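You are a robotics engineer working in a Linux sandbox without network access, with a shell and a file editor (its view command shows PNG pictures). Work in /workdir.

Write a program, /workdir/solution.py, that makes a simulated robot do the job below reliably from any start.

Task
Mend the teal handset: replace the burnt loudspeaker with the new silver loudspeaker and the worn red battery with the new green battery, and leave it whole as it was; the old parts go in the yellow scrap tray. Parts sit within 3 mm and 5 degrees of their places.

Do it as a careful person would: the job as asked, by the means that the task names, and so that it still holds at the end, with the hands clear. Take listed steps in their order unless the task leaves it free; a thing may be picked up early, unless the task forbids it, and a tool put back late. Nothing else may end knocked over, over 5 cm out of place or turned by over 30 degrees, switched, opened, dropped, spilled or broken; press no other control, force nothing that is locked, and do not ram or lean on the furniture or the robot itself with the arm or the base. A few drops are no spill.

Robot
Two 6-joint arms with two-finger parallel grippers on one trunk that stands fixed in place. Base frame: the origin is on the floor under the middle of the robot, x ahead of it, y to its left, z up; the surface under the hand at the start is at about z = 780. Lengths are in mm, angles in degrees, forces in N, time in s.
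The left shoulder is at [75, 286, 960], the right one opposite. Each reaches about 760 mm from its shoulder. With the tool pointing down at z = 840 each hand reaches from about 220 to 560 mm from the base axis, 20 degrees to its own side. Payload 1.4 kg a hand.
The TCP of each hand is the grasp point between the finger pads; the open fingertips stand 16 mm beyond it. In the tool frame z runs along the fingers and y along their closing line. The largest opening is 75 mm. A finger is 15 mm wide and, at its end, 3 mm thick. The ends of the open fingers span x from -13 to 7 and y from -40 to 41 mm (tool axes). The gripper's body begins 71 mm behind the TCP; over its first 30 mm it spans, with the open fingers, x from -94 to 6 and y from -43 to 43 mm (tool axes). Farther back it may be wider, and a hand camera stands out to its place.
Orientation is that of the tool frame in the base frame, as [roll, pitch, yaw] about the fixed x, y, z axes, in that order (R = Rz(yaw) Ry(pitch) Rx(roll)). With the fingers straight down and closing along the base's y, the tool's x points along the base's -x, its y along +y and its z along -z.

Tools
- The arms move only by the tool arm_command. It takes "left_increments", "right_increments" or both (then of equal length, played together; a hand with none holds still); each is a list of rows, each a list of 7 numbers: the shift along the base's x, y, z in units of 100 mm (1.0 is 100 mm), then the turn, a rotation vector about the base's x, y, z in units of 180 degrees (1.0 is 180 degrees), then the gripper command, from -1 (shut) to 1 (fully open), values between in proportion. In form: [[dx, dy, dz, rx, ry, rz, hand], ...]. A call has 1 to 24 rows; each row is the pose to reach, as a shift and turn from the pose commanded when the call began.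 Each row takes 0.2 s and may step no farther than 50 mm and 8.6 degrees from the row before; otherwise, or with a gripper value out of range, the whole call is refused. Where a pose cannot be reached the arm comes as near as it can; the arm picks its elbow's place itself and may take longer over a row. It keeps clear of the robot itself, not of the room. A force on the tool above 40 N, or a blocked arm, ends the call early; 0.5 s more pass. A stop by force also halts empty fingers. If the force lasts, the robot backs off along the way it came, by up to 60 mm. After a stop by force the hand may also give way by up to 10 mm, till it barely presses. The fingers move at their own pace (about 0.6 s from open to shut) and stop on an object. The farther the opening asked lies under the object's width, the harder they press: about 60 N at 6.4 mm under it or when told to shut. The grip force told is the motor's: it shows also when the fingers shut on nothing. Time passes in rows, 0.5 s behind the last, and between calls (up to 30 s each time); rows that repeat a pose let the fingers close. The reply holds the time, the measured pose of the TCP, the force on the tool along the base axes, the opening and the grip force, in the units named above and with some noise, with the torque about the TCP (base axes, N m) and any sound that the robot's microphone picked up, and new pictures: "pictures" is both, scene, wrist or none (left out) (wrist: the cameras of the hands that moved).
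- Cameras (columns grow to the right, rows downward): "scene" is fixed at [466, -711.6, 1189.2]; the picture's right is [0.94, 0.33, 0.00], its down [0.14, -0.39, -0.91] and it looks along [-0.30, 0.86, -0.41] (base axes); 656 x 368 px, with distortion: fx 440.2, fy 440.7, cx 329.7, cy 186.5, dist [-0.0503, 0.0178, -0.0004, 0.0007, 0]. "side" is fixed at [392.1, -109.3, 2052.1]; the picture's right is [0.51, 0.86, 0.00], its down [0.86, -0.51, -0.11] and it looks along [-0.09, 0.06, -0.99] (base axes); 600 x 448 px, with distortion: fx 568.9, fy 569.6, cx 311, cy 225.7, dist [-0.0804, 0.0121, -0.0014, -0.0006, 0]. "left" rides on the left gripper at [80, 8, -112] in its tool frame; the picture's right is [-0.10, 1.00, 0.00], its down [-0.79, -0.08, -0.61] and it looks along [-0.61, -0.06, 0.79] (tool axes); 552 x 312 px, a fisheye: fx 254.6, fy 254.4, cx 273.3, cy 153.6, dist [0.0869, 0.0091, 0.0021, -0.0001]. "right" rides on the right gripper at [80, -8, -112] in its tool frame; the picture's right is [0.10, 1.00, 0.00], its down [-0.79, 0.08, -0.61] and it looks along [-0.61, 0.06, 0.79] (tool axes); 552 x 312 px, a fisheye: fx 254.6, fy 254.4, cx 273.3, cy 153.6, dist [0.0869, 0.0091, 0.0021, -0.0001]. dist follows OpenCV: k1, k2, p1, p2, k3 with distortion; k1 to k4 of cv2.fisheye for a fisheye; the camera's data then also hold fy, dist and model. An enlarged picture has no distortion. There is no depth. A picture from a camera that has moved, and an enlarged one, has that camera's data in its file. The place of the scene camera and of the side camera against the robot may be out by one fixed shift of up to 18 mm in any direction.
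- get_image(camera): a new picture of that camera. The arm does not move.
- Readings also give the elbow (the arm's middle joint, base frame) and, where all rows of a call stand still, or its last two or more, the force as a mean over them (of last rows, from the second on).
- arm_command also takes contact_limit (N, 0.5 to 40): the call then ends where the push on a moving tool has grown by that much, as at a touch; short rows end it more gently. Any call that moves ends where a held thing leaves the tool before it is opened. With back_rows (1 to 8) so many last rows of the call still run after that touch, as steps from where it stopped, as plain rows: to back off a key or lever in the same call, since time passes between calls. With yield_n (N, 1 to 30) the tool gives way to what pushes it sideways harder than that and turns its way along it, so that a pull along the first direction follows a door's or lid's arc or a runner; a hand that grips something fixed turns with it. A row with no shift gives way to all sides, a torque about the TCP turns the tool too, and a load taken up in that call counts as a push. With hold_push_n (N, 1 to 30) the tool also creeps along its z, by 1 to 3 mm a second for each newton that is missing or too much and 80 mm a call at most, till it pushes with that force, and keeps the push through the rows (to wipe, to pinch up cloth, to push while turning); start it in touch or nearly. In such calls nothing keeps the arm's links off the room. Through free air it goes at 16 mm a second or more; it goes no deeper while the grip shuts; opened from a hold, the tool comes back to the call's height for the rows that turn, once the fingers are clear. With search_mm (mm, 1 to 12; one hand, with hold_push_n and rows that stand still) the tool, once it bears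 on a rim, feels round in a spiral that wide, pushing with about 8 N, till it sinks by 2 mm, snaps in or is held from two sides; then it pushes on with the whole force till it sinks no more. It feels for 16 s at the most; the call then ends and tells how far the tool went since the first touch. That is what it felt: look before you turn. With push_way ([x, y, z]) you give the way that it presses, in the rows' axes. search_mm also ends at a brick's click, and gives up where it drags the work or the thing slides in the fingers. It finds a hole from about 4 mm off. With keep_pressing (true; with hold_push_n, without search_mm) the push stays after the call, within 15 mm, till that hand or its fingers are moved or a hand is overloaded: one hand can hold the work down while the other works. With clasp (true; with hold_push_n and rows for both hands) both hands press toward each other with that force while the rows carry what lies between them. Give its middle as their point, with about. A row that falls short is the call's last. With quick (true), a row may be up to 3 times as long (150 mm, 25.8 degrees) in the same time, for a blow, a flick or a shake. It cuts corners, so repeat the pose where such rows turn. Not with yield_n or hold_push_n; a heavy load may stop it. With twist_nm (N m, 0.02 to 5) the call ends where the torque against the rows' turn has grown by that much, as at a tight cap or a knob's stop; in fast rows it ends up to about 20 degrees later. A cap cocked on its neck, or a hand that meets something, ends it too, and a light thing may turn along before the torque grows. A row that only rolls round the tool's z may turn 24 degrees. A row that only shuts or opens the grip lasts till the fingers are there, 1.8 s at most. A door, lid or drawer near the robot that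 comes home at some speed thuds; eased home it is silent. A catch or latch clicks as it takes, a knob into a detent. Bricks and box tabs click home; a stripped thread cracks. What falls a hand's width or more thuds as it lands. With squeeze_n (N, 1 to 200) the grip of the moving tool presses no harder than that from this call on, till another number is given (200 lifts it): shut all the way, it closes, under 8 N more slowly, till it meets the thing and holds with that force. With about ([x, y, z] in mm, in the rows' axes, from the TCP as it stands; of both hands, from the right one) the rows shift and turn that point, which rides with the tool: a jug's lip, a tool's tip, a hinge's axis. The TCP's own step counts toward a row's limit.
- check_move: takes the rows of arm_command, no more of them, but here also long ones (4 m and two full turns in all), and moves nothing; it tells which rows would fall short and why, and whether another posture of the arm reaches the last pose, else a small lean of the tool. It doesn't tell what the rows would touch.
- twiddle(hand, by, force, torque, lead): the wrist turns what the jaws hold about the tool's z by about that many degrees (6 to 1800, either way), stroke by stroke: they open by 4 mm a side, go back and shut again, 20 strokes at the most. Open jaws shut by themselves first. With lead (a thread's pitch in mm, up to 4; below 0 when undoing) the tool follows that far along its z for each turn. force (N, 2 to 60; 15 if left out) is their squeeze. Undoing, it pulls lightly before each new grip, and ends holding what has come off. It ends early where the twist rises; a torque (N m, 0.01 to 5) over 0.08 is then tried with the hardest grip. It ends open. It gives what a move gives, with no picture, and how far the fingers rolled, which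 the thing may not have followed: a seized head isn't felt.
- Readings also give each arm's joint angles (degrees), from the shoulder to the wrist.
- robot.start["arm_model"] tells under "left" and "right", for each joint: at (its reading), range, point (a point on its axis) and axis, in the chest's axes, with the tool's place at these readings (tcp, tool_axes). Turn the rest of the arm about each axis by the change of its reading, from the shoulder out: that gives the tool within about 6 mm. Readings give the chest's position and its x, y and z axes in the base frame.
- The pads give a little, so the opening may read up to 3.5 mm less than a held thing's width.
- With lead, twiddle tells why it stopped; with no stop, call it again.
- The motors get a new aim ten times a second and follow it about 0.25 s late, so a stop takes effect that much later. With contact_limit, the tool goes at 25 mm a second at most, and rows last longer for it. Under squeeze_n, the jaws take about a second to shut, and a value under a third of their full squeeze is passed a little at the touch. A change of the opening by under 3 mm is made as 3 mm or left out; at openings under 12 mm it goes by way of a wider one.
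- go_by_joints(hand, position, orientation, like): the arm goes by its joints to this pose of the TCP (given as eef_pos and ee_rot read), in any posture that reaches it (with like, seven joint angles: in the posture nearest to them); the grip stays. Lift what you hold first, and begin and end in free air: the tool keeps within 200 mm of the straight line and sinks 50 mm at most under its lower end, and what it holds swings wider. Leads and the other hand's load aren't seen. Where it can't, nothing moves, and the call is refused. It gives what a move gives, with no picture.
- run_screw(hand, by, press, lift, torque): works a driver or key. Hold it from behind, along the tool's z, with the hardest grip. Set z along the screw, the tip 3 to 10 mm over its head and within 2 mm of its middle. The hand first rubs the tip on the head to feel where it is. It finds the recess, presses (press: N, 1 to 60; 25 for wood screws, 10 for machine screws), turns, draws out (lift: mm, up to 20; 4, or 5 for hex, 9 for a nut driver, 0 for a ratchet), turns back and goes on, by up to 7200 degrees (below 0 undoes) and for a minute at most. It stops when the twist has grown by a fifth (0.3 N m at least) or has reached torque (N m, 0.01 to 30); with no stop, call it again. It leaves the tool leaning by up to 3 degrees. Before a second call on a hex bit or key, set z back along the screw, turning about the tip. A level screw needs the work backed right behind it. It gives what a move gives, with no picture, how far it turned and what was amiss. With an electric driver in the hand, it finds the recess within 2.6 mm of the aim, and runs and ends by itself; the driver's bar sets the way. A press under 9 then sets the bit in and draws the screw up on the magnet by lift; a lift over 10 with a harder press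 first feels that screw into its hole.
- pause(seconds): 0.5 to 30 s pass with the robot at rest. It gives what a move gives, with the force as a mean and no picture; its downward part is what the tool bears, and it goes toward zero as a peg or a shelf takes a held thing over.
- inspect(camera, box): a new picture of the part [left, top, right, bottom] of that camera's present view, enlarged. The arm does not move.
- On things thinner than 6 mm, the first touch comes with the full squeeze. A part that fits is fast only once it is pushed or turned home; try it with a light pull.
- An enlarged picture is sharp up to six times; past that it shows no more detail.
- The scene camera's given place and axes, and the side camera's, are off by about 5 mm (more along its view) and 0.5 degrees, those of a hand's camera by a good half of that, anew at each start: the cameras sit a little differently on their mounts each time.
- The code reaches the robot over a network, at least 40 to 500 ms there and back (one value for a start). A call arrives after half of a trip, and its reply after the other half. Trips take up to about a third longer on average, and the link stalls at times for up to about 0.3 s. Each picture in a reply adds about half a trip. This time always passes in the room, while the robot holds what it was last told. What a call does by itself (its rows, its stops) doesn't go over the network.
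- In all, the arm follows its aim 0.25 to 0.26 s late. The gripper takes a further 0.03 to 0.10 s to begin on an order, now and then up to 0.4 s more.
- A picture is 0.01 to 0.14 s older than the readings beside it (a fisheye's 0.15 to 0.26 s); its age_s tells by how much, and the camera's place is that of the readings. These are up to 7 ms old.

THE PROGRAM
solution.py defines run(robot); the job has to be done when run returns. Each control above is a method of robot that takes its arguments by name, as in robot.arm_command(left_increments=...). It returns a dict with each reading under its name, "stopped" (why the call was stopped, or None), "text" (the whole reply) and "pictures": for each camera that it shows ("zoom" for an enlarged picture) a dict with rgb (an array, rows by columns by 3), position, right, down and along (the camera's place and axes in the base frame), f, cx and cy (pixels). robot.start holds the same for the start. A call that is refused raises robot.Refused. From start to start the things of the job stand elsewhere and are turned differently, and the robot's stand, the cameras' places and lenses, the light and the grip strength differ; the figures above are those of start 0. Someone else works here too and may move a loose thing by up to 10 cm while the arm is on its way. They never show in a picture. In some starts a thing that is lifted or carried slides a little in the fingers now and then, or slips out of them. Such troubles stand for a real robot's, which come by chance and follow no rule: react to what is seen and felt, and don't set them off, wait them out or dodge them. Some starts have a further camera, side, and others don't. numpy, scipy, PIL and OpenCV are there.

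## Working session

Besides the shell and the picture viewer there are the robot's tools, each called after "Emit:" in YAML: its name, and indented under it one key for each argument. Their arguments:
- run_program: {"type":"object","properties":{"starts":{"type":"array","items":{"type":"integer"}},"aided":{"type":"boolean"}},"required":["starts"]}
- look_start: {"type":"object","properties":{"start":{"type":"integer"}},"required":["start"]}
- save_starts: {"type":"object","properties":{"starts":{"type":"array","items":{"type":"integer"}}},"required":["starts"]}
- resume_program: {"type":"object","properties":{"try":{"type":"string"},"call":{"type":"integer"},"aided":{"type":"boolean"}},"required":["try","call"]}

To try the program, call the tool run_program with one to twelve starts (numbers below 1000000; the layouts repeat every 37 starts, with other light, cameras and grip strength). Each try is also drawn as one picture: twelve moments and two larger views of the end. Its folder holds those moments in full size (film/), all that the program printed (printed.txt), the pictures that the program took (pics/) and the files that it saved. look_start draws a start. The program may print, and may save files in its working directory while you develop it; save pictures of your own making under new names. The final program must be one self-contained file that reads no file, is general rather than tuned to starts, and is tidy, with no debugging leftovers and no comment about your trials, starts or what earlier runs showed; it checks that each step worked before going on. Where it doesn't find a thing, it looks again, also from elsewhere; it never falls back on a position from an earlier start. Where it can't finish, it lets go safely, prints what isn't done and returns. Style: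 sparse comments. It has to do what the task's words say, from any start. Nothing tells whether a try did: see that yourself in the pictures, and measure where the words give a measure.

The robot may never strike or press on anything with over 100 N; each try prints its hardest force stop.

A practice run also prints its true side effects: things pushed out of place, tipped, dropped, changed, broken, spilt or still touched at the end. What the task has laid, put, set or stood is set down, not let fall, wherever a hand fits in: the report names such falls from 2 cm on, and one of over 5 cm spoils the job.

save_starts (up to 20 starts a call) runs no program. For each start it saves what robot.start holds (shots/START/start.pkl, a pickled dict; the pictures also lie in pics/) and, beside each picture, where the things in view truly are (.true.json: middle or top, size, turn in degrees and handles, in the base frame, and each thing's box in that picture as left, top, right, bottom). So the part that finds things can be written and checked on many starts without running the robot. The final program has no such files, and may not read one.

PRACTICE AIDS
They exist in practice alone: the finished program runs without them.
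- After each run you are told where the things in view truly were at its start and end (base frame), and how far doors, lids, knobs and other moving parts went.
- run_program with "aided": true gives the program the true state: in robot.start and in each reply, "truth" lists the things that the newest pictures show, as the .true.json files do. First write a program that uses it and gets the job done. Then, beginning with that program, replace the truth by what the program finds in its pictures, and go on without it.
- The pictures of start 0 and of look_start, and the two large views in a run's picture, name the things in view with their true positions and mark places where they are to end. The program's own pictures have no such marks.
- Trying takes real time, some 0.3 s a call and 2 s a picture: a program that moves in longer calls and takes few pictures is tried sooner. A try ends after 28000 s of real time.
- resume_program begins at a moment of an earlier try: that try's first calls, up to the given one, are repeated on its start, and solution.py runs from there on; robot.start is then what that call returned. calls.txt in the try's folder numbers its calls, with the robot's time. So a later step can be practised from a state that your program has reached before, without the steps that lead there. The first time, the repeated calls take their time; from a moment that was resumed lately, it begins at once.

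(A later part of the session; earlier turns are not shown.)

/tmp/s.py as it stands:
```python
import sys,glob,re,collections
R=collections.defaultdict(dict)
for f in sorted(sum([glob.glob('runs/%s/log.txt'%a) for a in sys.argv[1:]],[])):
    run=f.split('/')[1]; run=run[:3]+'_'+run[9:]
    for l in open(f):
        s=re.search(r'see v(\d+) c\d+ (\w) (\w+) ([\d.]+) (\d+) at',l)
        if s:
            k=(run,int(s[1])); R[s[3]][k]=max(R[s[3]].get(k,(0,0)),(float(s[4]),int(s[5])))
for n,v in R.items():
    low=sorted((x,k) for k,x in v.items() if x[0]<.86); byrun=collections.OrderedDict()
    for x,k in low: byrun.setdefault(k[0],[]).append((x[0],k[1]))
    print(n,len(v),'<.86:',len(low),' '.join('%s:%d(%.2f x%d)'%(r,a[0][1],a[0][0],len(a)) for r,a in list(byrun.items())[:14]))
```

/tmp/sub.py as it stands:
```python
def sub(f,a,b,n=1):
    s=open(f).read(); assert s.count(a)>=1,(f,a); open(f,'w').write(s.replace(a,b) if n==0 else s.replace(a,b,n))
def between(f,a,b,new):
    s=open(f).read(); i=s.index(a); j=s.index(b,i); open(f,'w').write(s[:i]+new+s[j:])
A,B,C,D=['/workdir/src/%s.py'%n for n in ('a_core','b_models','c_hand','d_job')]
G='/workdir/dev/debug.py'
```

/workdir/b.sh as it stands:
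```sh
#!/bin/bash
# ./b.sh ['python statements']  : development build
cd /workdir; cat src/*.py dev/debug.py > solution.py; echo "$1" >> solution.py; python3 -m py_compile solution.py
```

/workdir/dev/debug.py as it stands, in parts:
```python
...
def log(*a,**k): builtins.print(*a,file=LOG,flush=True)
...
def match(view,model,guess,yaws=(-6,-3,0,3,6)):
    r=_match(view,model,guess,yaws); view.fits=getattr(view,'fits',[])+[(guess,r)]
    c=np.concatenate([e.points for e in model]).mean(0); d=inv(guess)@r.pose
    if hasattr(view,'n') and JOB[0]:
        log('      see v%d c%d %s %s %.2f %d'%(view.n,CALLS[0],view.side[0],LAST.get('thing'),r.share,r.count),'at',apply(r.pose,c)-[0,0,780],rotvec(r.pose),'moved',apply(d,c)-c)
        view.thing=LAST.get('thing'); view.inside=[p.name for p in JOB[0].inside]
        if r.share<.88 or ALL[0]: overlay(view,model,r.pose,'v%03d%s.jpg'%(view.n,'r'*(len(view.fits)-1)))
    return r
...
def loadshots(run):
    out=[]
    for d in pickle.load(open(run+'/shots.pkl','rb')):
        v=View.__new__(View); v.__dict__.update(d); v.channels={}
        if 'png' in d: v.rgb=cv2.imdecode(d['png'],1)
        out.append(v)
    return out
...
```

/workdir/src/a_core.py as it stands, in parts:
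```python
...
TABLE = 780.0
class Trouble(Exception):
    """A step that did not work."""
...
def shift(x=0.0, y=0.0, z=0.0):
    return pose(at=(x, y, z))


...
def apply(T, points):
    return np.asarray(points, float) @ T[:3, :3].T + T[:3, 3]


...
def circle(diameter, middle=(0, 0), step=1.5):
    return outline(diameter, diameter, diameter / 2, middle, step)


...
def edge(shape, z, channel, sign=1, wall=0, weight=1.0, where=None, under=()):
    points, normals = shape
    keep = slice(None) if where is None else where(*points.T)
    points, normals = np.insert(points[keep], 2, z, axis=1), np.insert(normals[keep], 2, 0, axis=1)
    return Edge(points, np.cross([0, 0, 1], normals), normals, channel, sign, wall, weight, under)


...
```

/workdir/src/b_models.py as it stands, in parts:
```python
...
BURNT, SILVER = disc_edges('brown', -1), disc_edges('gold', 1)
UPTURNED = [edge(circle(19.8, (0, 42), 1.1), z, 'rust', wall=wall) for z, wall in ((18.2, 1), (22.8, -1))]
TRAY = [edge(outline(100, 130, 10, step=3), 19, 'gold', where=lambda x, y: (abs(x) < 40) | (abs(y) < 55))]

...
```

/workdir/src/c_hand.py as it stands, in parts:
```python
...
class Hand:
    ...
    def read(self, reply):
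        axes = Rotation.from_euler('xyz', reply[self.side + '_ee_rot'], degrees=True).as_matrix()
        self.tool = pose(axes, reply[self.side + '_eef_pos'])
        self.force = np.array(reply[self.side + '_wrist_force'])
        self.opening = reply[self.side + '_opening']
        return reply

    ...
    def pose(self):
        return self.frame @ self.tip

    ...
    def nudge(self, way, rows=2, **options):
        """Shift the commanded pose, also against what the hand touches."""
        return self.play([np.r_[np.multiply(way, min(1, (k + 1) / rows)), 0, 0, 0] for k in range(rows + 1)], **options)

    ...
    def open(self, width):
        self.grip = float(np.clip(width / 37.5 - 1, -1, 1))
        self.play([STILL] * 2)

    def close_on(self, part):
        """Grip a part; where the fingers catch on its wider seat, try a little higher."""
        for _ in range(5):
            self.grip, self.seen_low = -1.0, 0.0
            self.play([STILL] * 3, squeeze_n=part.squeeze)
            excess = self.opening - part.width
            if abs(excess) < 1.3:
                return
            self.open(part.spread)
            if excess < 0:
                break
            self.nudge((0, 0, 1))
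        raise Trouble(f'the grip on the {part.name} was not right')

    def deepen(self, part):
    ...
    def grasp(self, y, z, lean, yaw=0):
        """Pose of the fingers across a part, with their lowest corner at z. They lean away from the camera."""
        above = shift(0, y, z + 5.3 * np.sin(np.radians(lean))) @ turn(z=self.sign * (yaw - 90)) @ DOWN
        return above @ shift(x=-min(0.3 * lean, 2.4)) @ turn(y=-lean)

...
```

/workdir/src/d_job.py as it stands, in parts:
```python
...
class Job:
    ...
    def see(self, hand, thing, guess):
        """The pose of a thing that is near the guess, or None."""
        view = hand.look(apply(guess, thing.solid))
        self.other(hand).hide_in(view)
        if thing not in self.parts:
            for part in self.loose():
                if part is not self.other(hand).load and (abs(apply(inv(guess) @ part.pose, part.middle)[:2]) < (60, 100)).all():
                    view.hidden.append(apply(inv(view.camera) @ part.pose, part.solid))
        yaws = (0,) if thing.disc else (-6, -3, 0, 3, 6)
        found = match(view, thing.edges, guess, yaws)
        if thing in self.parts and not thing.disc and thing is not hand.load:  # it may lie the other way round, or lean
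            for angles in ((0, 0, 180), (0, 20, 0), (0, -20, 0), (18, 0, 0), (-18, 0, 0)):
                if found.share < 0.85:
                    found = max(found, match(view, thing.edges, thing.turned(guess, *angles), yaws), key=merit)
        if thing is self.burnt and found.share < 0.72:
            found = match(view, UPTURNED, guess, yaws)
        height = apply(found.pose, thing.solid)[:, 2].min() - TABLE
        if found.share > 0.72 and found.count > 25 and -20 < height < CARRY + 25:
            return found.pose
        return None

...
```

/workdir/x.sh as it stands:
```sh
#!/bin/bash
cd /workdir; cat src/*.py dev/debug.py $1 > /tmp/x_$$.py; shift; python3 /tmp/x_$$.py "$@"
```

View /tmp/m.jpg

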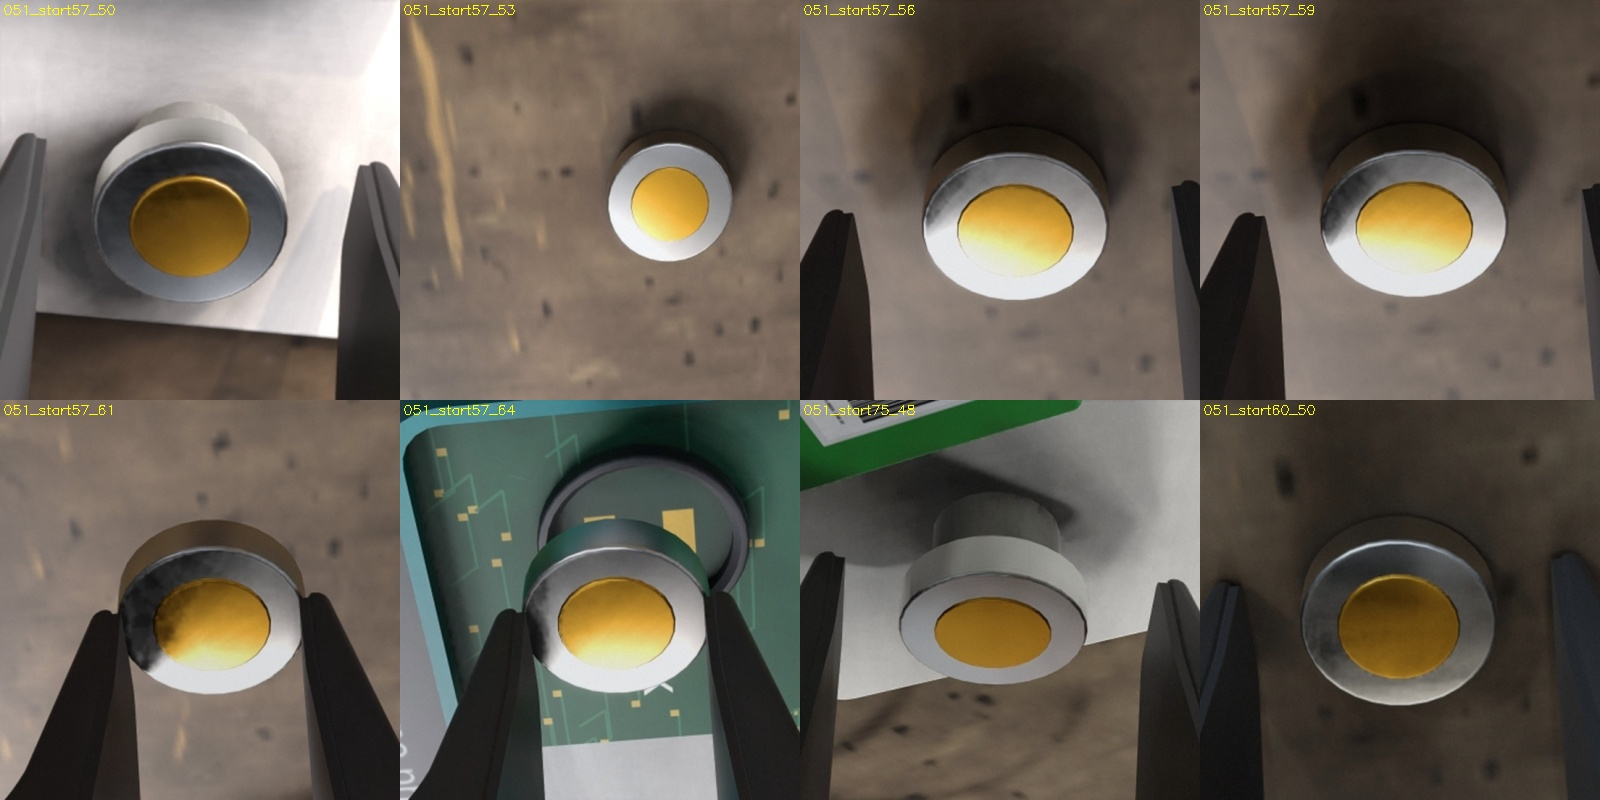

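```bash
cd /workdir && cat > /tmp/e.py <<'EOF'
exec(open('/tmp/sub.py').read())
sub(B,"TRAY = [edge(","GLARING = [edge(circle(19.7, (0, 42), 1.1), 22.2, 'light')]\nTRAY = [edge(")
sub(C,"shift(x=-min(0.3 * lean, 2.4))","shift(x=-min(0.12 * lean, 2.4))")
sub(C,"""            self.nudge((0, 0, 1))
        raise Trouble(f'the grip on the {part.name} was not right')
""","""            self.creep_up(0.7)
        raise Trouble(f'the grip on the {part.name} was not right')

    def creep_up(self, rise):
        top = self.pose[2, 3] + rise
        for _ in range(8):
            if self.pose[2, 3] < top:
                self.nudge((0, 0, 1))
""")
sub(D,"""        if thing is self.burnt and found.share < 0.72:
            found = match(view, UPTURNED, guess, yaws)
        height = apply(found.pose, thing.solid)[:, 2].min() - TABLE
        if found.share > 0.72 and""","""        enough = 0.63 if thing is self.handset else 0.72
        if thing.disc and found.share < enough:
            found = match(view, UPTURNED if thing is self.burnt else GLARING, guess, yaws)
        height = apply(found.pose, thing.solid)[:, 2].min() - TABLE
        if found.share > enough and""")
EOF
python3 /tmp/e.py && cat > dev/glare.py <<'EOF'
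for run in ['051_start57','051_start60','051_start75','051_start58']:
  S=loadshots('runs/'+run)
  for v in S:
    if getattr(v,'thing','').startswith('silver'):
        g,(P,s,c)=v.fits[0]
        r=match(v,GLARING,g,(0,)); cam=inv(v.camera)
        d=apply(cam@r.pose,(0,42,23))-apply(cam@P,(0,42,23)); ray=apply(cam@P,(0,42,23)); ray/=norm(ray)
        log(run,v.n,'%.2f %.2f'%(s,r.share),r.count,'along %.2f'%(d@ray),'across',d-ray*(d@ray))
EOF
./x.sh dev/glare.py | head -80
```

```text
051_start57 45 1.00 0.88 49 along -0.19 across [0.12 0.07 0.02]
051_start57 46 1.00 0.25 14 along 13.92 across [-0.57 -2.7  -0.38]
051_start57 47 1.00 0.14 8 along 0.18 across [-0.56  3.6   0.37]
051_start57 48 1.00 0.16 9 along -10.98 across [2.79 2.81 0.12]
051_start57 49 1.00 0.16 8 along -3.69 across [2.76 2.94 0.11]
051_start57 50 1.00 0.18 10 along 5.99 across [-1.44  3.    0.18]
051_start57 51 1.00 0.23 13 along 9.29 across [0.27 3.24 0.18]
051_start57 52 1.00 0.84 26 along -1.35 across [0.01 0.14 0.01]
051_start57 53 1.00 1.00 56 along -2.03 across [0.08 0.12 0.03]
051_start57 54 0.89 0.93 52 along 0.35 across [0.12 0.05 0.01]
051_start57 55 0.88 0.91 51 along 0.04 across [0.12 0.06 0.01]
051_start57 56 0.82 0.88 49 along 0.04 across [0.12 0.09 0.01]
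051_start57 57 0.89 0.89 50 along -1.02 across [0.07 0.11 0.01]
051_start57 58 0.82 0.86 48 along -0.32 across [0.1  0.09 0.01]
051_start57 59 0.80 0.86 48 along -0.80 across [0.1  0.09 0.01]
051_start57 60 0.82 0.88 49 along -0.46 across [0.1  0.07 0.01]
051_start57 61 1.00 0.86 32 along -1.42 across [0.05 0.11 0.01]
051_start57 62 1.00 0.91 32 along -1.01 across [0.04 0.08 0.01]
051_start57 64 0.98 0.88 30 along -0.98 across [0.06 0.1  0.01]
051_start57 66 0.98 0.86 30 along -0.92 across [0.06 0.09 0.01]
051_start57 68 1.00 0.94 32 along -1.38 across [0.06 0.1  0.01]
051_start57 70 0.98 0.94 33 along -1.27 across [0.05 0.1  0.01]
051_start57 72 1.00 0.94 33 along -1.20 across [0.07 0.1  0.01]
051_start57 74 0.98 0.94 33 along -1.19 across [0.06 0.09 0.01]
051_start57 76 1.00 0.94 32 along -1.24 across [0.07 0.1  0.01]
051_start57 78 1.00 1.00 56 along -2.76 across [0.07 0.12 0.04]
051_start57 79 1.00 1.00 56 along -3.04 across [0.07 0.13 0.04]
051_start57 81 1.00 1.00 56 along -2.97 across [0.08 0.13 0.04]
051_start60 40 1.00 0.75 42 along 3.30 across [-0.02  0.17  0.05]
051_start60 41 1.00 0.22 8 along -28.28 across [14.2   3.95  0.72]
051_start60 42 1.00 0.18 10 along -4.10 across [-0.97  3.55  0.44]
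051_start60 43 1.00 0.16 9 along 7.45 across [-2.28  3.58  0.3 ]
051_start60 44 1.00 0.22 12 along -13.28 across [-3.87  2.03  0.17]
051_start60 45 1.00 0.46 26 along 92.53 across [0.01 0.07 0.01]
051_start60 46 1.00 1.00 56 along -1.97 across [0.   0.12 0.03]
051_start60 47 1.00 1.00 56 along -1.32 across [0.04 0.13 0.02]
051_start60 48 1.00 0.98 55 along -2.06 across [0.03 0.14 0.02]
051_start60 49 1.00 0.86 48 along -0.52 across [-0.1   0.18  0.02]
051_start60 50 1.00 0.91 51 along -0.49 across [-0.1   0.18  0.01]
051_start60 51 1.00 0.88 49 along -0.54 across [-0.11  0.19  0.02]
051_start60 52 1.00 0.94 31 along -2.73 across [0.01 0.16 0.01]
051_start60 53 1.00 0.88 30 along -1.70 across [-0.    0.1   0.01]
051_start60 55 1.00 0.85 29 along -1.79 across [-0.    0.11  0.01]
051_start60 57 1.00 0.91 30 along -1.94 across [0.02 0.12 0.01]
051_start60 59 1.00 0.94 32 along -2.29 across [0.02 0.13 0.01]
051_start60 61 1.00 0.91 30 along -2.08 across [0.02 0.12 0.01]
051_start60 63 1.00 0.88 29 along -2.10 across [0.01 0.12 0.01]
051_start60 65 1.00 0.91 30 along -2.28 across [0.02 0.12 0.01]
051_start60 67 1.00 0.91 30 along -2.51 across [0.02 0.13 0.01]
051_start60 69 1.00 1.00 56 along -2.65 across [0.03 0.12 0.03]
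051_start60 70 1.00 1.00 56 along -2.69 across [0.03 0.11 0.03]
051_start60 72 1.00 1.00 56 along -2.67 across [0.03 0.12 0.03]
051_start75 44 1.00 0.36 20 along 2.71 across [-0.33 -2.8  -0.95]
051_start75 45 1.00 0.30 17 along -3.48 across [-0.02 -2.66 -0.56]
051_start75 46 1.00 0.75 42 along 1.92 across [0.   0.37 0.04]
051_start75 47 0.91 0.91 51 along 0.87 across [-0.02  0.38  0.03]
051_start75 48 0.89 0.93 52 along 0.78 across [-0.02  0.38  0.02]
051_start75 49 0.89 0.91 51 along 0.87 across [-0.02  0.38  0.02]
051_start75 50 0.91 0.89 50 along 0.63 across [-0.01  0.39  0.03]
051_start75 51 0.91 0.88 29 along -1.37 across [-0.16  0.2   0.02]
051_start75 52 1.00 1.00 56 along -2.42 across [0.   0.15 0.05]
051_start75 53 1.00 1.00 56 along -1.43 across [0.02 0.18 0.03]
051_start75 54 1.00 0.91 51 along -1.50 across [0.01 0.18 0.02]
051_start75 55 1.00 0.86 48 along -2.15 across [0.01 0.2  0.02]
051_start75 56 1.00 0.86 48 along 0.81 across [-0.05  0.16  0.02]
051_start75 57 1.00 0.77 43 along -2.29 across [0.02 0.19 0.02]
051_start75 58 1.00 0.79 44 along -0.55 across [-0.09  0.2   0.02]
051_start75 59 1.00 0.97 31 along -3.12 across [0.02 0.2  0.02]
051_start75 60 1.00 0.88 28 along -2.50 across [0.03 0.18 0.02]
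051_start75 62 1.00 0.84 27 along -2.17 across [0.04 0.16 0.02]
051_start75 64 1.00 0.88 28 along -2.30 across [0.03 0.17 0.02]
051_start75 66 1.00 0.97 32 along -2.69 across [0.03 0.17 0.02]
051_start75 68 1.00 0.88 28 along -2.48 across [0.03 0.16 0.02]
051_start75 70 1.00 0.91 29 along -2.37 across [0.03 0.17 0.02]
051_start75 72 1.00 0.94 30 along -2.22 across [0.02 0.16 0.02]
051_start75 74 1.00 0.94 30 along -2.43 across [0.03 0.16 0.02]
051_start75 76 1.00 1.00 56 along -1.93 across [0.01 0.14 0.04]
051_start75 77 1.00 1.00 56 along -2.14 across [0.01 0.14 0.04]
051_start75 79 1.00 1.00 56 along -2.19 across [0.01 0.14 0.04]
051_start58 44 1.00 0.88 49 along 1.05 across [0.15 0.1  0.03]Traceback (most recent call last):
  File "/tmp/x_3115.py", line 1397, in <module>
    log(run,v.n,'%.2f %.2f'%(s,r.share),r.count,'along %.2f'%(d@ray),'across',d-ray*(d@ray))
    ~~~^^^^^^^^^^^^^^^^^^^^^^^^^^^^^^^^^^^^^^^^^^^^^^^^^^^^^^^^^^^^^^^^^^^^^^^^^^^^^^^^^^^^^
  File "/tmp/x_3115.py", line 1263, in log
    def log(*a,**k): builtins.print(*a,file=LOG,flush=True)
                     ~~~~~~~~~~~~~~^^^^^^^^^^^^^^^^^^^^^^^^
BrokenPipeError: [Errno 32] Broken pipe
Exception ignored on flushing sys.stdout:
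BrokenPipeError: [Errno 32] Broken pipe
```

```bash
cd /workdir && cat > /tmp/e.py <<'EOF'
exec(open('/tmp/sub.py').read())
sub(B,"GLARING = [edge(circle(19.7, (0, 42), 1.1), 22.2, 'light')]","GLARING = SILVER + [edge(circle(19.95, (0, 42), 0.8), 22.1, 'light')]")
EOF
python3 /tmp/e.py && sed -i "s/for run in .*/for run in ['051_start57']:/" dev/glare.py && ./x.sh dev/glare.py | sed -n 8,20p; ./b.sh 'TRIES=5'
```

```text
051_start57 52 1.00 0.77 78 along 1.24 across [-0.07  0.05  0.  ]
051_start57 53 1.00 0.98 133 along 1.04 across [0.01 0.05 0.01]
051_start57 54 0.89 0.80 109 along 2.80 across [0.08 0.02 0.  ]
051_start57 55 0.88 0.82 111 along 2.44 across [0.07 0.06 0.01]
051_start57 56 0.82 0.86 117 along 2.45 across [0.05 0.11 0.01]
051_start57 57 0.89 0.88 120 along 1.25 across [0.01 0.13 0.01]
051_start57 58 0.82 0.85 116 along 1.80 across [0.03 0.13 0.01]
051_start57 59 0.80 0.84 114 along 1.23 across [0.01 0.1  0.01]
051_start57 60 0.82 0.85 116 along 1.76 across [0.03 0.1  0.01]
051_start57 61 1.00 0.81 88 along 0.61 across [-0.01  0.04  0.  ]
051_start57 62 1.00 0.88 93 along 0.58 across [-0.04  0.06  0.01]
051_start57 64 0.98 0.86 91 along 0.65 across [-0.04  0.07  0.01]
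051_start57 66 0.98 0.88 93 along 0.47 across [-0.04  0.07  0.01]
```

Emit:
run_program:
  starts: [77,78,79,80,81,82,83,84]

```text
start 77: the program ran to its end; ended at 596 s after 545 calls; force stops 0; side effects: none; picture: runs/052_start77/film.png
truly, at the start (base frame, mm): silver loudspeaker middle [430.0, -233.0, 797.0], turned -80.0 degrees; green battery middle [441.0, -290.0, 797.0], turned -80.0 degrees; teal handset middle [410.0, -50.0, 797.0], turned -90.0 degrees; inner frame middle [410.0, -50.0, 805.0], turned -90.0 degrees; teal cover middle [410.0, -50.0, 809.0], turned -90.0 degrees; yellow scrap tray top [405.0, 140.0, 784.0], turned -90.0 degrees; yellow scrap tray middle [405.0, 140.0, 790.0], turned -90.0 degrees; steel phone holder middle [410.0, -50.0, 789.0], turned -90.0 degrees; spares block middle [431.0, -270.0, 787.0], turned -80.0 degrees; soldering iron middle [565.0, 76.0, 811.0], turned 0.0 degrees; speaker board middle [525.0, -50.0, 781.0], turned -90.0 degrees; iron rest middle [565.0, 85.0, 800.0], turned -90.0 degrees; iron cord middle [552.0, 348.0, 786.0]
truly, at the end (base frame, mm): silver loudspeaker middle [408.0, -6.0, 800.0], turned -90.0 degrees; green battery middle [407.0, -57.0, 806.0], turned -90.0 degrees; teal handset middle [408.0, -47.0, 797.0], turned -90.0 degrees; inner frame middle [408.0, -47.0, 805.0], turned -90.0 degrees; teal cover middle [408.0, -47.0, 809.0], turned -90.0 degrees; burnt loudspeaker middle [405.0, 184.0, 787.0], turned -90.0 degrees; worn red battery middle [405.0, 130.0, 787.0], turned -90.0 degrees; yellow scrap tray top [405.0, 140.0, 784.0], turned -90.0 degrees; spares block middle [431.0, -270.0, 787.0], turned -80.0 degrees; iron cord middle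 [552.0, 348.0, 786.0]; yellow scrap tray middle [405.0, 140.0, 790.0], turned -90.0 degrees
The handset is mended and the old parts are in the scrap tray.

start 78: the program ran to its end; ended at 501 s after 496 calls; force stops 0; side effects: none; picture: runs/052_start78/film.png
truly, at the start (base frame, mm): silver loudspeaker middle [282.0, -222.0, 797.0], turned -82.0 degrees; green battery middle [290.0, -279.0, 797.0], turned -82.0 degrees; teal handset middle [360.0, -50.0, 797.0], turned -90.0 degrees; inner frame middle [360.0, -50.0, 805.0], turned -90.0 degrees; teal cover middle [360.0, -50.0, 809.0], turned -90.0 degrees; yellow scrap tray top [355.0, 140.0, 784.0], turned -90.0 degrees; spares block middle [281.0, -258.0, 787.0], turned -82.0 degrees; yellow scrap tray middle [355.0, 140.0, 790.0], turned -90.0 degrees; steel phone holder middle [360.0, -50.0, 789.0], turned -90.0 degrees; soldering iron middle [515.0, 76.0, 811.0], turned 0.0 degrees; speaker board middle [475.0, -50.0, 781.0], turned -90.0 degrees; iron rest middle [515.0, 85.0, 800.0], turned -90.0 degrees; brass wool middle [625.0, 50.0, 794.0]; brass wool pot middle [625.0, 50.0, 795.0], turned -90.0 degrees; iron cord middle [502.0, 348.0, 786.0]; screw dish middle [645.0, 150.0, 787.0], turned -90.0 degrees
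truly, at the end (base frame, mm): silver loudspeaker middle [360.0, -11.0, 800.0], turned -90.0 degrees; green battery middle [359.0, -61.0, 806.0], turned -90.0 degrees; teal handset middle [360.0, -53.0, 797.0], turned -90.0 degrees; inner frame middle [360.0, -53.0, 805.0], turned -90.0 degrees; teal cover middle [360.0, -53.0, 809.0], turned -90.0 degrees; burnt loudspeaker middle [355.0, 183.0, 787.0], turned -90.0 degrees; worn red battery middle [356.0, 128.0, 787.0], turned -90.0 degrees; yellow scrap tray top [355.0, 140.0, 784.0], turned -90.0 degrees; spares block middle [281.0, -258.0, 787.0], turned -82.0 degrees; iron cord middle [502.0, 348.0, 786.0]; SIM adapter middle [582.0, 373.0, 781.0], turned 4.0 degrees; yellow scrap tray middle [355.0, 140.0, 790.0], turned -90.0 degrees; station heat knob middle [599.0, 364.0, 807.0], turned to -120.0 degrees (shut -120.0, open 120.0); plastic card middle [616.0, 406.0, 780.0], turned -178.0 degrees; sticker film middle [628.0, 454.0, 781.0], turned -166.0 degrees; station power switch middle [635.0, 380.0, 813.0], turned to -10.0 degrees (shut -10.0, open 10.0)
truly, parts that move: station heat knob turns from -120 (shut) to 120 (open) degrees: -120 at the start, -120 to -120 on the way, -120 at the end; station power switch turns from -10 (shut) to 10 (open) degrees: -10 at the start, -10 to -10 on the way, -10 at the end
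The handset is mended and the old parts are in the scrap tray.

start 79: the program ran to its end; ended at 631 s after 591 calls; force stops 0; side effects: none; picture: runs/052_start79/film.png
truly, at the start (base frame, mm): silver loudspeaker middle [348.0, -190.0, 797.0], turned -117.0 degrees; green battery middle [322.0, -241.0, 797.0], turned -117.0 degrees; teal handset middle [410.0, 0.0, 797.0], turned -90.0 degrees; inner frame middle [410.0, 0.0, 805.0], turned -90.0 degrees; teal cover middle [410.0, 0.0, 809.0], turned -90.0 degrees; yellow scrap tray top [405.0, 190.0, 784.0], turned -90.0 degrees; spares block middle [326.0, -219.0, 787.0], turned -117.0 degrees; steel phone holder middle [410.0, 0.0, 789.0], turned -90.0 degrees; yellow scrap tray middle [405.0, 190.0, 790.0], turned -90.0 degrees; speaker board middle [525.0, 0.0, 781.0], turned -90.0 degrees; soldering iron middle [565.0, 126.0, 811.0], turned 0.0 degrees; iron rest middle [565.0, 135.0, 800.0], turned -90.0 degrees
truly, at the end (base frame, mm): silver loudspeaker middle [412.0, 41.0, 800.0], turned -90.0 degrees; green battery middle [412.0, -10.0, 806.0], turned -90.0 degrees; teal handset middle [412.0, -1.0, 796.0], turned -90.0 degrees; inner frame middle [412.0, -1.0, 805.0], turned -90.0 degrees; teal cover middle [308.0, 203.0, 784.0], turned -90.0 degrees; burnt loudspeaker middle [405.0, 231.0, 787.0], turned -90.0 degrees; worn red battery middle [405.0, 186.0, 787.0], turned -90.0 degrees; yellow scrap tray top [405.0, 190.0, 784.0], turned -90.0 degrees; spares block middle [326.0, -219.0, 787.0], turned -117.0 degrees; iron cord middle [552.0, 398.0, 786.0]; yellow scrap tray middle [405.0, 190.0, 790.0], turned -90.0 degrees; SIM adapter middle [632.0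, 423.0, 781.0], turned 4.0 degrees; station heat knob middle [649.0, 414.0, 807.0], turned to -120.0 degrees (shut -120.0, open 120.0); plastic card middle [666.0, 456.0, 780.0], turned -178.0 degrees
truly, parts that move: station heat knob turns from -120 (shut) to 120 (open) degrees: -120 at the start, -120 to -120 on the way, -120 at the end; top drawer slides from 0 (shut) to 273 (open) mm: 0 at the start, 0 to 0 on the way, 0 at the end
Trouble: the handset is not where it was.
Trouble: the green battery does not lie in its seat.
Trouble: the green battery does not lie in its seat.
Trouble: the green battery does not lie in its seat.
Trouble: the green battery does not lie in its seat.
Not done: fit the green battery; fit the cover.

start 80: the program ran to its end; ended at 591 s after 544 calls; force stops 0; side effects: none; picture: runs/052_start80/film.png
truly, at the start (base frame, mm): silver loudspeaker middle [398.0, -186.0, 797.0], turned -73.0 degrees; green battery middle [414.0, -242.0, 797.0], turned -73.0 degrees; teal handset middle [410.0, 0.0, 797.0], turned -90.0 degrees; inner frame middle [410.0, 0.0, 805.0], turned -90.0 degrees; teal cover middle [410.0, 0.0, 809.0], turned -90.0 degrees; yellow scrap tray top [405.0, 190.0, 784.0], turned -90.0 degrees; spares block middle [402.0, -222.0, 787.0], turned -73.0 degrees; steel phone holder middle [410.0, 0.0, 789.0], turned -90.0 degrees; yellow scrap tray middle [405.0, 190.0, 790.0], turned -90.0 degrees; speaker board middle [525.0, 0.0, 781.0], turned -90.0 degrees; soldering iron middle [565.0, 126.0, 811.0], turned 0.0 degrees; iron rest middle [565.0, 135.0, 800.0], turned -90.0 degrees
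truly, at the end (base frame, mm): silver loudspeaker middle [410.0, 42.0, 800.0], turned -90.0 degrees; green battery middle [410.0, -10.0, 806.0], turned -90.0 degrees; teal handset middle [410.0, 0.0, 797.0], turned -90.0 degrees; inner frame middle [410.0, 0.0, 805.0], turned -90.0 degrees; teal cover middle [410.0, 0.0, 809.0], turned -90.0 degrees; burnt loudspeaker middle [403.0, 233.0, 787.0], turned -90.0 degrees; worn red battery middle [405.0, 179.0, 787.0], turned -90.0 degrees; yellow scrap tray top [405.0, 190.0, 784.0], turned -90.0 degrees; spares block middle [402.0, -222.0, 787.0], turned -73.0 degrees; iron cord middle [552.0, 398.0, 786.0]; yellow scrap tray middle [405.0, 190.0, 790.0], turned -90.0 degrees; plastic card middle [666.0, 456.0, 780.0], turned -178.0 degrees
The handset is mended and the old parts are in the scrap tray.

start 81: the program ran to its end; ended at 591 s after 560 calls; force stops 0; side effects: none; picture: runs/052_start81/film.png
truly, at the start (base frame, mm): silver loudspeaker middle [410.0, -139.0, 797.0], turned -104.0 degrees; green battery middle [396.0, -195.0, 797.0], turned -104.0 degrees; teal handset middle [410.0, 50.0, 797.0], turned -90.0 degrees; inner frame middle [410.0, 50.0, 805.0], turned -90.0 degrees; teal cover middle [410.0, 50.0, 809.0], turned -90.0 degrees; yellow scrap tray top [405.0, 240.0, 784.0], turned -90.0 degrees; yellow scrap tray middle [405.0, 240.0, 790.0], turned -90.0 degrees; steel phone holder middle [410.0, 50.0, 789.0], turned -90.0 degrees; soldering iron middle [565.0, 176.0, 811.0], turned 0.0 degrees; speaker board middle [525.0, 50.0, 781.0], turned -90.0 degrees; iron rest middle [565.0, 185.0, 800.0], turned -90.0 degrees; spares block middle [396.0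, -173.0, 787.0], turned -104.0 degrees; brass wool middle [675.0, 150.0, 794.0]; brass wool pot middle [675.0, 150.0, 795.0], turned -90.0 degrees; iron cord middle [552.0, 448.0, 786.0]
truly, at the end (base frame, mm): silver loudspeaker middle [410.0, 92.0, 800.0], turned -89.0 degrees; green battery middle [410.0, 41.0, 806.0], turned -90.0 degrees; teal handset middle [410.0, 50.0, 797.0], turned -90.0 degrees; inner frame middle [410.0, 50.0, 805.0], turned -90.0 degrees; teal cover middle [410.0, 50.0, 809.0], turned -90.0 degrees; burnt loudspeaker middle [406.0, 284.0, 787.0], turned -90.0 degrees; worn red battery middle [404.0, 228.0, 787.0], turned -90.0 degrees; yellow scrap tray top [405.0, 240.0, 784.0], turned -90.0 degrees; yellow scrap tray middle [405.0, 240.0, 790.0], turned -90.0 degrees; iron cord middle [552.0, 448.0, 786.0]; spares block middle [396.0, -173.0, 787.0], turned -104.0 degrees; SIM adapter middle [632.0, 473.0, 781.0], turned 4.0 degrees; station heat knob middle [649.0, 464.0, 807.0], turned to -120.0 degrees (shut -120.0, open 120.0); soldering iron middle [565.0, 176.0, 811.0], turned 0.0 degrees; plastic card middle [666.0, 506.0, 780.0], turned -178.0 degrees; iron rest middle [565.0, 185.0, 800.0], turned -90.0 degrees
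truly, parts that move: station heat knob turns from -120 (shut) to 120 (open) degrees: -120 at the start, -120 to -120 on the way, -120 at the end
The handset is mended and the old parts are in the scrap tray.

start 82: the program ran to its end; ended at 1059 s after 856 calls; force stops 0; side effects: none; picture: runs/052_start82/film.png
truly, at the start (base frame, mm): silver loudspeaker middle [467.0, -104.0, 797.0], turned -76.0 degrees; green battery middle [481.0, -160.0, 797.0], turned -76.0 degrees; teal handset middle [510.0, 50.0, 797.0], turned -90.0 degrees; inner frame middle [510.0, 50.0, 805.0], turned -90.0 degrees; teal cover middle [510.0, 50.0, 809.0], turned -90.0 degrees; yellow scrap tray top [505.0, 240.0, 784.0], turned -90.0 degrees; yellow scrap tray middle [505.0, 240.0, 790.0], turned -90.0 degrees; steel phone holder middle [510.0, 50.0, 789.0], turned -90.0 degrees; spares block middle [470.0, -140.0, 787.0], turned -76.0 degrees; speaker board middle [625.0, 50.0, 781.0], turned -90.0 degrees; soldering iron middle [665.0, 176.0, 811.0], turned 0.0 degrees; iron rest middle [665.0, 185.0, 800.0], turned -90.0 degrees
truly, at the end (base frame, mm): green battery middle [510.0, 41.0, 806.0], turned -90.0 degrees; teal handset middle [510.0, 50.0, 797.0], turned -90.0 degrees; inner frame middle [510.0, 50.0, 805.0], turned -90.0 degrees; teal cover middle [510.0, 50.0, 809.0], turned -90.0 degrees; burnt loudspeaker middle [499.0, 293.0, 792.0], turned -85.0 degrees; worn red battery middle [506.0, 228.0, 787.0], turned -90.0 degrees; yellow scrap tray top [505.0, 240.0, 784.0], turned -90.0 degrees; yellow scrap tray middle [505.0, 240.0, 790.0], turned -90.0 degrees; iron cord middle [652.0, 448.0, 786.0]; spares block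 middle [470.0, -140.0, 787.0], turned -75.0 degrees
truly, parts that move: station heat knob turns from -120 (shut) to 120 (open) degrees: -120 at the start, -120 to -120 on the way, -120 at the end; station power switch turns from -10 (shut) to 10 (open) degrees: -10 at the start, -10 to -10 on the way, -10 at the end
Trouble: the burnt loudspeaker was not found.
Trouble: the burnt loudspeaker is out of reach.
Trouble: the burnt loudspeaker is out of reach.
Trouble: the burnt loudspeaker was not found.
Trouble: the burnt loudspeaker was not found.
Trouble: the burnt loudspeaker was not found.
Trouble: the burnt loudspeaker was not found.
Trouble: the burnt loudspeaker was not found.
Trouble: the burnt loudspeaker was not found.
Trouble: the burnt loudspeaker was not found.
Not done: scrap the burnt loudspeaker.

start 83: the program ran to its end; ended at 530 s after 543 calls; force stops 4, the hardest at 44 N; side effects: none; picture: runs/052_start83/film.png
truly, at the start (base frame, mm): silver loudspeaker middle [268.0, -89.0, 797.0], turned -65.0 degrees; green battery middle [293.0, -141.0, 797.0], turned -65.0 degrees; teal handset middle [360.0, 100.0, 797.0], turned -90.0 degrees; inner frame middle [360.0, 100.0, 805.0], turned -90.0 degrees; teal cover middle [360.0, 100.0, 809.0], turned -90.0 degrees; yellow scrap tray top [355.0, 290.0, 784.0], turned -90.0 degrees; spares block middle [278.0, -124.0, 787.0], turned -65.0 degrees; yellow scrap tray middle [355.0, 290.0, 790.0], turned -90.0 degrees; steel phone holder middle [360.0, 100.0, 789.0], turned -90.0 degrees; soldering iron middle [515.0, 226.0, 811.0], turned 0.0 degrees; iron rest middle [515.0, 235.0, 800.0], turned -90.0 degrees; speaker board middle [475.0, 100.0, 781.0],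 turned -90.0 degrees; iron cord middle [502.0, 498.0, 786.0]; brass wool middle [625.0, 200.0, 794.0]; brass wool pot middle [625.0, 200.0, 795.0], turned -90.0 degrees; screw dish middle [645.0, 300.0, 787.0], turned -90.0 degrees
truly, at the end (base frame, mm): silver loudspeaker middle [360.0, 142.0, 800.0], turned -90.0 degrees; green battery middle [360.0, 90.0, 806.0], turned -90.0 degrees; teal handset middle [360.0, 100.0, 797.0], turned -90.0 degrees; inner frame middle [360.0, 100.0, 805.0], turned -90.0 degrees; teal cover middle [360.0, 100.0, 809.0], turned -90.0 degrees; burnt loudspeaker middle [355.0, 331.0, 787.0], turned -90.0 degrees; worn red battery middle [356.0, 274.0, 787.0], turned -90.0 degrees; yellow scrap tray top [355.0, 290.0, 784.0], turned -90.0 degrees; yellow scrap tray middle [355.0, 290.0, 790.0], turned -90.0 degrees; iron cord middle [502.0, 498.0, 786.0]; station heat knob middle [599.0, 514.0, 807.0], turned to -120.0 degrees (shut -120.0, open 120.0); SIM adapter middle [582.0, 523.0, 781.0], turned 4.0 degrees; soldering iron middle [515.0, 226.0, 811.0], turned 0.0 degrees; iron rest middle [515.0, 235.0, 800.0], turned -90.0 degrees; plastic card middle [616.0, 556.0, 780.0], turned -178.0 degrees; spares block middle [278.0, -124.0, 787.0], turned -65.0 degrees
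truly, parts that move: station heat knob turns from -120 (shut) to 120 (open) degrees: -120 at the start, -120 to -120 on the way, -120 at the end
The handset is mended and the old parts are in the scrap tray.

start 84: the program ran to its end; ended at 573 s after 532 calls; force stops 0; side effects: none; picture: runs/052_start84/film.png
truly, at the start (base frame, mm): silver loudspeaker middle [314.0, -173.0, 797.0], turned -105.0 degrees; green battery middle [300.0, -229.0, 797.0], turned -105.0 degrees; teal handset middle [360.0, 0.0, 797.0], turned -90.0 degrees; inner frame middle [360.0, 0.0, 805.0], turned -90.0 degrees; teal cover middle [360.0, 0.0, 809.0], turned -90.0 degrees; yellow scrap tray top [355.0, 190.0, 784.0], turned -90.0 degrees; spares block middle [299.0, -206.0, 787.0], turned -105.0 degrees; steel phone holder middle [360.0, 0.0, 789.0], turned -90.0 degrees; yellow scrap tray middle [355.0, 190.0, 790.0], turned -90.0 degrees; speaker board middle [475.0, 0.0, 781.0], turned -90.0 degrees; soldering iron middle [515.0, 126.0, 811.0], turned 0.0 degrees; iron rest middle [515.0, 135.0, 800.0], turned -90.0 degrees; brass wool middle [625.0, 100.0, 794.0]; brass wool pot middle [625.0, 100.0, 795.0], turned -90.0 degrees; yellow cloth middle [661.0, -234.0, 783.0], its own corners [[580.0, -162.0, 787.0], [590.0, -309.0, 783.0], [737.0, -304.0, 784.0], [724.0, -161.0, 783.0]], 100% lying open
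truly, at the end (base frame, mm): silver loudspeaker middle [360.0, 42.0, 800.0], turned -90.0 degrees; green battery middle [360.0, -9.0, 806.0], turned -90.0 degrees; teal handset middle [360.0, 0.0, 797.0], turned -90.0 degrees; inner frame middle [360.0, 0.0, 805.0], turned -90.0 degrees; teal cover middle [360.0, 0.0, 809.0], turned -90.0 degrees; burnt loudspeaker middle [355.0, 232.0, 787.0], turned -90.0 degrees; worn red battery middle [356.0, 175.0, 787.0], turned -90.0 degrees; yellow scrap tray top [355.0, 190.0, 784.0], turned -90.0 degrees; iron cord middle [502.0, 398.0, 786.0]; spares block middle [299.0, -207.0, 787.0], turned -105.0 degrees; yellow scrap tray middle [355.0, 190.0, 790.0], turned -90.0 degrees; soldering iron middle [515.0, 126.0, 811.0], turned 0.0 degrees; iron rest middle [515.0, 135.0, 800.0], turned -90.0 degrees
truly, parts that move: station heat knob turns from -120 (shut) to 120 (open) degrees: -120 at the start, -120 to -120 on the way, -120 at the end
Trouble: the cover is not where it was.
Trouble: the cover has been moved.
The handset is mended and the old parts are in the scrap tray.
```

```bash
cd /workdir && grep -n "STEP 10" -A140 runs/052_start79/log.txt | cut -c1-190 | grep -v pause | sed -n 18,95p; ls runs/052_start79/v*.jpg
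```

```text
481-  * carry_over c385 right handset 
482-        c386 r t439 n13 [ 89.2 230.8   0.1] -> [411.2  -6.8  64. ] F [ 4.3  3.9 -1.4] op 40.9 q58/68
484-      see v96 c388 r green_battery 0.98 113 at [411.01  -8.57  48.96] [-0.03 -0.08  1.48] moved [-0.08 -0.4   0.01]
485-      see v97 c389 r handset 0.57 157 at [411.99  -1.87  18.63] [ 0.11 -1.01  0.83] moved [-0.94  1.97 -0.58]
486-      see v99 c391 r handset 0.31 37 at [419.63  55.4   17.29] [ -1.8    0.89 -86.24] moved [-8.08  3.25 -1.91]
487-      see v100 c392 r handset 0.16 75 at [386.4  -68.08  -1.32] [ 1.11  1.91 91.72] moved [  5.42   7.33 -20.52]
488-PRINT Trouble: the handset is not where it was.
489-  * let_go c392
490-  * lay c392 right 
491-        c393 r t445 n6 [-105.2  -40.5   -0. ] -> [306.3 -47.1  62.6] F [ 1.8  3.2 -0.1] op 40.9 q98/51
493-        c395 r t447 n4 [ -0.1   0.  -32.6] -> [306.6 -46.6  31.7] F [0.1 0.3 0.8] op 40.9 q101/44
495-        c397 r t451 n13 [  0.   0. -24.] -> [306.  -48.1  20.1] F [0.1 1.  1.4] op 40.9 q102/42  > stopped in row 10 (right hand): touch
496-        c398 r t452 n13 [  0.   0. -24.] -> [305.4 -48.   19.9] F [-0.3  0.   1.6] op 40.9 q102/42  > stopped in row 3 (right hand): touch
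497-        c399 r t454 n2 [0. 0. 0.] -> [305.8 -47.1  19.4] F [-0.6 -0.9  0.4] op 52.1 q102/42
498-        c400 r t455 n3 [ 0.4  0.9 67.4] -> [306.8 -46.8  86.1] F [1.7 2.4 0.2] op 52.1 q95/56
500-  * install c401 green battery
501-  * take c401 green battery left lean 0 yaw 0
502-  * find c401 green battery 
503-        c402 r t459 n13 [ -45.8 -428.   101.5] -> [ 260.2 -474.6  188. ] F [-2.6  2.3 -1.4] op 52.1 q110/73
505-        c404 l t464 n16 [  48.1 -531.7  -85.4] -> [309.9 -42.9 105.2] F [-3.   4.3 -1. ] op 75.0 q58/75
507-      see v101 c406 l green_battery 0.96 148 at [308.87 -50.82   7.64] [ 0.11 -0.6   1.85] moved [ 3.33 -1.23  2.37]
508-        c407 l t467 n2 [  2.7  -1.6 -50.8] -> [312.7 -45.3  54.7] F [ 1.3 -0.6  0.2] op 52.1 q64/66
510-      see v102 c409 l green_battery 0.96 148 at [308.73 -51.71   7.84] [ 0.1  -0.71  1.91] moved [-0.16 -0.88  0.2 ]
511-        c410 l t470 n2 [ -0.   -1.1 -19.2] -> [312.1 -45.6  34.8] F [-3.7  3.7 -0.5] op 52.1 q66/63
513-      see v103 c412 l green_battery 0.96 148 at [308.03 -52.49   7.85] [ 0.08 -0.66  1.85] moved [-0.73 -0.76  0.02]
514-        c413 l t472 n3 [ -0.5  -1.  -11.2] -> [311.7 -47.4  24.1] F [-0.1  0.9  2.3] op 52.1 q67/61
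516-      see v104 c415 l green_battery 0.96 148 at [306.35 -53.5    7.53] [ 0.07 -0.72  1.67] moved [-1.71 -0.96 -0.3 ]
517-        c416 l t474 n1 [-1.6 -1.  -0.6] -> [309.9 -48.1  22.8] F [-0.4  2.6  0. ] op 52.1 q68/61
519-      see v105 c418 l green_battery 0.96 148 at [306.55 -53.57   7.87] [ 0.03 -0.73  1.63] moved [ 0.2  -0.08  0.34]
520-        c419 l t477 n3 [0. 0. 0.] -> [310.1 -47.9  22.7] F [ 0.1 -0.6  1.3] op 41.2 q68/61
521-        c420 l t479 n5 [ 0.   0.4 40.9] -> [310.8 -48.4  61.5] F [ 0.5  0.  -0.9] op 41.2 q63/68
523-      see v106 c422 l green_battery 0.95 109 at [307.16 -53.93  46.54] [ 0.12 -0.67  1.78] moved [-0.2   0.15 -0.13]
524-  * carry_over c422 left handset 
525-        c423 l t482 n6 [104.7  45.8   0.9] -> [414.5  -1.4  63. ] F [-4.5  4.9 -1.3] op 41.2 q42/78
527-      see v107 c425 l green_battery 0.95 108 at [410.77  -7.09  48.38] [0.29 0.02 2.05] moved [ 0.01 -0.08  0.17]
528-      see v108 c426 l handset 0.69 148 at [412.6   -5.54  20.59] [0.58 1.4  0.63] moved [-0.44 -1.72  1.38]
529-  * insert c426 left green battery
530-        c427 l t486 n1 [ 0.5 -2.1 -1.7] -> [415.6  -4.5  62.6] F [ 4.7 -4.  -0.3] op 41.2 q36/82
533-      see v109 c430 l green_battery 0.95 110 at [411.48  -9.57  47.36] [0.74 1.38 0.61] moved [ 0.23 -0.06 -0.05]
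534-      see v110 c431 l handset 0.71 143 at [412.9   -5.81  21.4 ] [0.64 1.36 0.67] moved [ 0.28 -0.26  0.82]
535-    misfit green battery [-0.18  0.49 16.39  0.1   0.02 -0.06] F [ 0.2 -0.4  0.4] held [-0.27 -8.47 25.71]
536-        c432 l t490 n2 [-0.  -0.2 -5.2] -> [415.8  -4.3  58. ] F [ 0.8  0.1 -0.2] op 41.2 q37/81
538-      see v111 c434 l green_battery 0.95 110 at [412.13  -9.72  42.97] [0.71 1.34 0.68] moved [0.04 0.05 0.21]
539-      see v112 c435 l handset 0.75 147 at [413.    -5.33  21.46] [0.88 1.09 0.65] moved [0.1  0.48 0.06]
540-    misfit green battery [ 0.58 -0.14 11.99 -0.16  0.25  0.03] F [-0.2  0.1  0. ] held [-0.32 -8.52 25.5 ]
541-        c436 l t494 n6 [-0.2  0.1 -8.5] -> [415.5  -4.8  48.7] F [-1.3  0.1 -1.6] op 41.2 q39/79
543-      see v113 c438 l green_battery 0.95 110 at [411.66 -10.53  33.95] [0.8  1.29 0.69] moved [-0.07 -0.09 -0.02]
544-      see v114 c439 l handset 0.83 160 at [412.69  -6.76  20.  ] [0.3  2.65 1.2 ] moved [-0.3  -1.45 -1.44]
545-    misfit green battery [ 0.2   0.27  4.34  0.5  -1.37 -0.49] F [-2.1  1.1  0.6] held [-0.25 -8.44 25.53]
546-        c440 l t498 n5 [ 0.  0. -6.] -> [415.3  -5.1  44.9] F [ 1.6 -1.2  3.9] op 41.2 q40/78
547-        c441 l t500 n2 [0. 0. 0.] -> [415.5  -4.6  45. ] F [-0.2 -0.1  1.5] op 52.1 q40/78
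548-        c442 l t501 n2 [ 0.1 -0.5 45.6] -> [415.8  -5.   89.1] F [ 2.2 -3.6  0.7] op 52.1 q29/88
551-  * seat c444 green battery
552-  * find c444 green battery
553-        c445 l t504 n1 [-1.5  1.5 15.1] -> [414.5  -3.9 102.1] F [-2.4  1.4 -1.3] op 75.0 q40/81
555-      see v115 c447 l green_battery 0.95 147 at [412.64  -8.15  29.3 ] [-0.31 -0.    1.1 ] moved [ 1.41  2.59 -0.27]
556-      see v116 c448 l green_battery 0.96 148 at [412.58  -8.17  29.14] [-0.29 -0.11  1.1 ] moved [-0.07 -0.02 -0.16]
557-      see v117 c449 l handset 0.85 200 at [413.59  -4.23  20.02] [0.41 2.97 1.55] moved [0.95 2.51 0.06]
558-    misfit green battery [ 0.44  0.04 -0.36 -0.73 -3.07 -0.45] F [-2.1  1.5 -1.2]  
559-PRINT Trouble: the green battery does not lie in its seat.
560-  * let_go c449
561-  * install c449 green battery
562-  * find c449 green battery
563-      see v118 c450 l green_battery 0.96 148 at [412.68  -8.14  29.22] [-0.27 -0.18  1.1 ] moved [0.1  0.03 0.08]
564-      see v119 c451 l green_battery 0.96 148 at [412.66  -8.14  29.3 ] [-0.29 -0.1   1.1 ] moved [-0.02 -0.    0.08]
565-      see v120 c452 l handset 0.84 198 at [413.64  -4.25  20.01] [0.39 3.   1.55] moved [ 0.05 -0.03 -0.01]
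566-    misfit green battery [ 0.46  0.09 -0.18 -0.71 -3.09 -0.46] F [-2.1  1.5 -1.2]  
567-  * take c452 green battery left lean 4 yaw 0
568-  * find c452 green battery 
569-      see v121 c453 l green_battery 0.96 148 at [412.59  -8.16  29.11] [-0.26 -0.1   1.09] moved [-0.07 -0.02 -0.2 ]
570-        c454 l t510 n1 [  2.4   0.8 -28.2] -> [416.4  -3.   77. ] F [0.4 0.1 0.6] op 52.1 q48/74
572-      see v122 c456 l green_battery 0.96 148 at [412.39  -8.32  28.04] [-0.25 -0.02  1.16] moved [-0.2  -0.15 -1.07]
573-        c457 l t512 n2 [ -0.1  -0.1 -20.8] -> [416.3  -2.2  56. ] F [ 1.4 -1.7  0.4] op 52.1 q52/70
575-      see v123 c459 l green_battery 0.97 150 at [412.22  -8.62  28.12] [-0.17 -0.1   1.14] moved [-0.18 -0.29  0.08]
576-        c460 l t515 n3 [ -0.1  -0.5 -11.3] -> [416.8  -3.2  44.5] F [ 0.  -1.1  0.5] op 52.1 q53/68
578-      see v124 c462 l green_battery 0.97 150 at [412.38  -8.82  28.28] [-0.24 -0.15  1.17] moved [ 0.16 -0.21  0.15]
579-        c463 l t518 n3 [0. 0. 0.] -> [415.9  -3.6  44. ] F [ 3.1 -3.4  2. ] op 41.2 q53/68
580-        c464 l t519 n3 [-0.4 -0.5 20.7] -> [415.1  -3.9  61.8] F [-1.7  2.2 -1. ] op 41.2 q50/72
runs/052_start79/v022.jpg
runs/052_start79/v023.jpg
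runs/052_start79/v032.jpg
runs/052_start79/v033.jpg
runs/052_start79/v034.jpg
runs/052_start79/v035.jpg
runs/052_start79/v069.jpg
runs/052_start79/v071.jpg
runs/052_start79/v082.jpg
runs/052_start79/v090.jpg
runs/052_start79/v097.jpg
runs/052_start79/v099.jpg
runs/052_start79/v100.jpg
runs/052_start79/v108.jpg
runs/052_start79/v110.jpg
runs/052_start79/v112.jpg
runs/052_start79/v114.jpg
runs/052_start79/v117.jpg
runs/052_start79/v120.jpg
runs/052_start79/v127.jpg
runs/052_start79/v129.jpg
runs/052_start79/v131.jpg
runs/052_start79/v133.jpg
runs/052_start79/v135.jpg
runs/052_start79/v138.jpg
runs/052_start79/v141.jpg
runs/052_start79/v148.jpg
runs/052_start79/v150.jpg
runs/052_start79/v152.jpg
runs/052_start79/v154.jpg
runs/052_start79/v156.jpg
runs/052_start79/v159.jpg
runs/052_start79/v162.jpg
runs/052_start79/v169.jpg
runs/052_start79/v171.jpg
runs/052_start79/v173.jpg
runs/052_start79/v175.jpg
runs/052_start79/v177.jpg
runs/052_start79/v180.jpg
```

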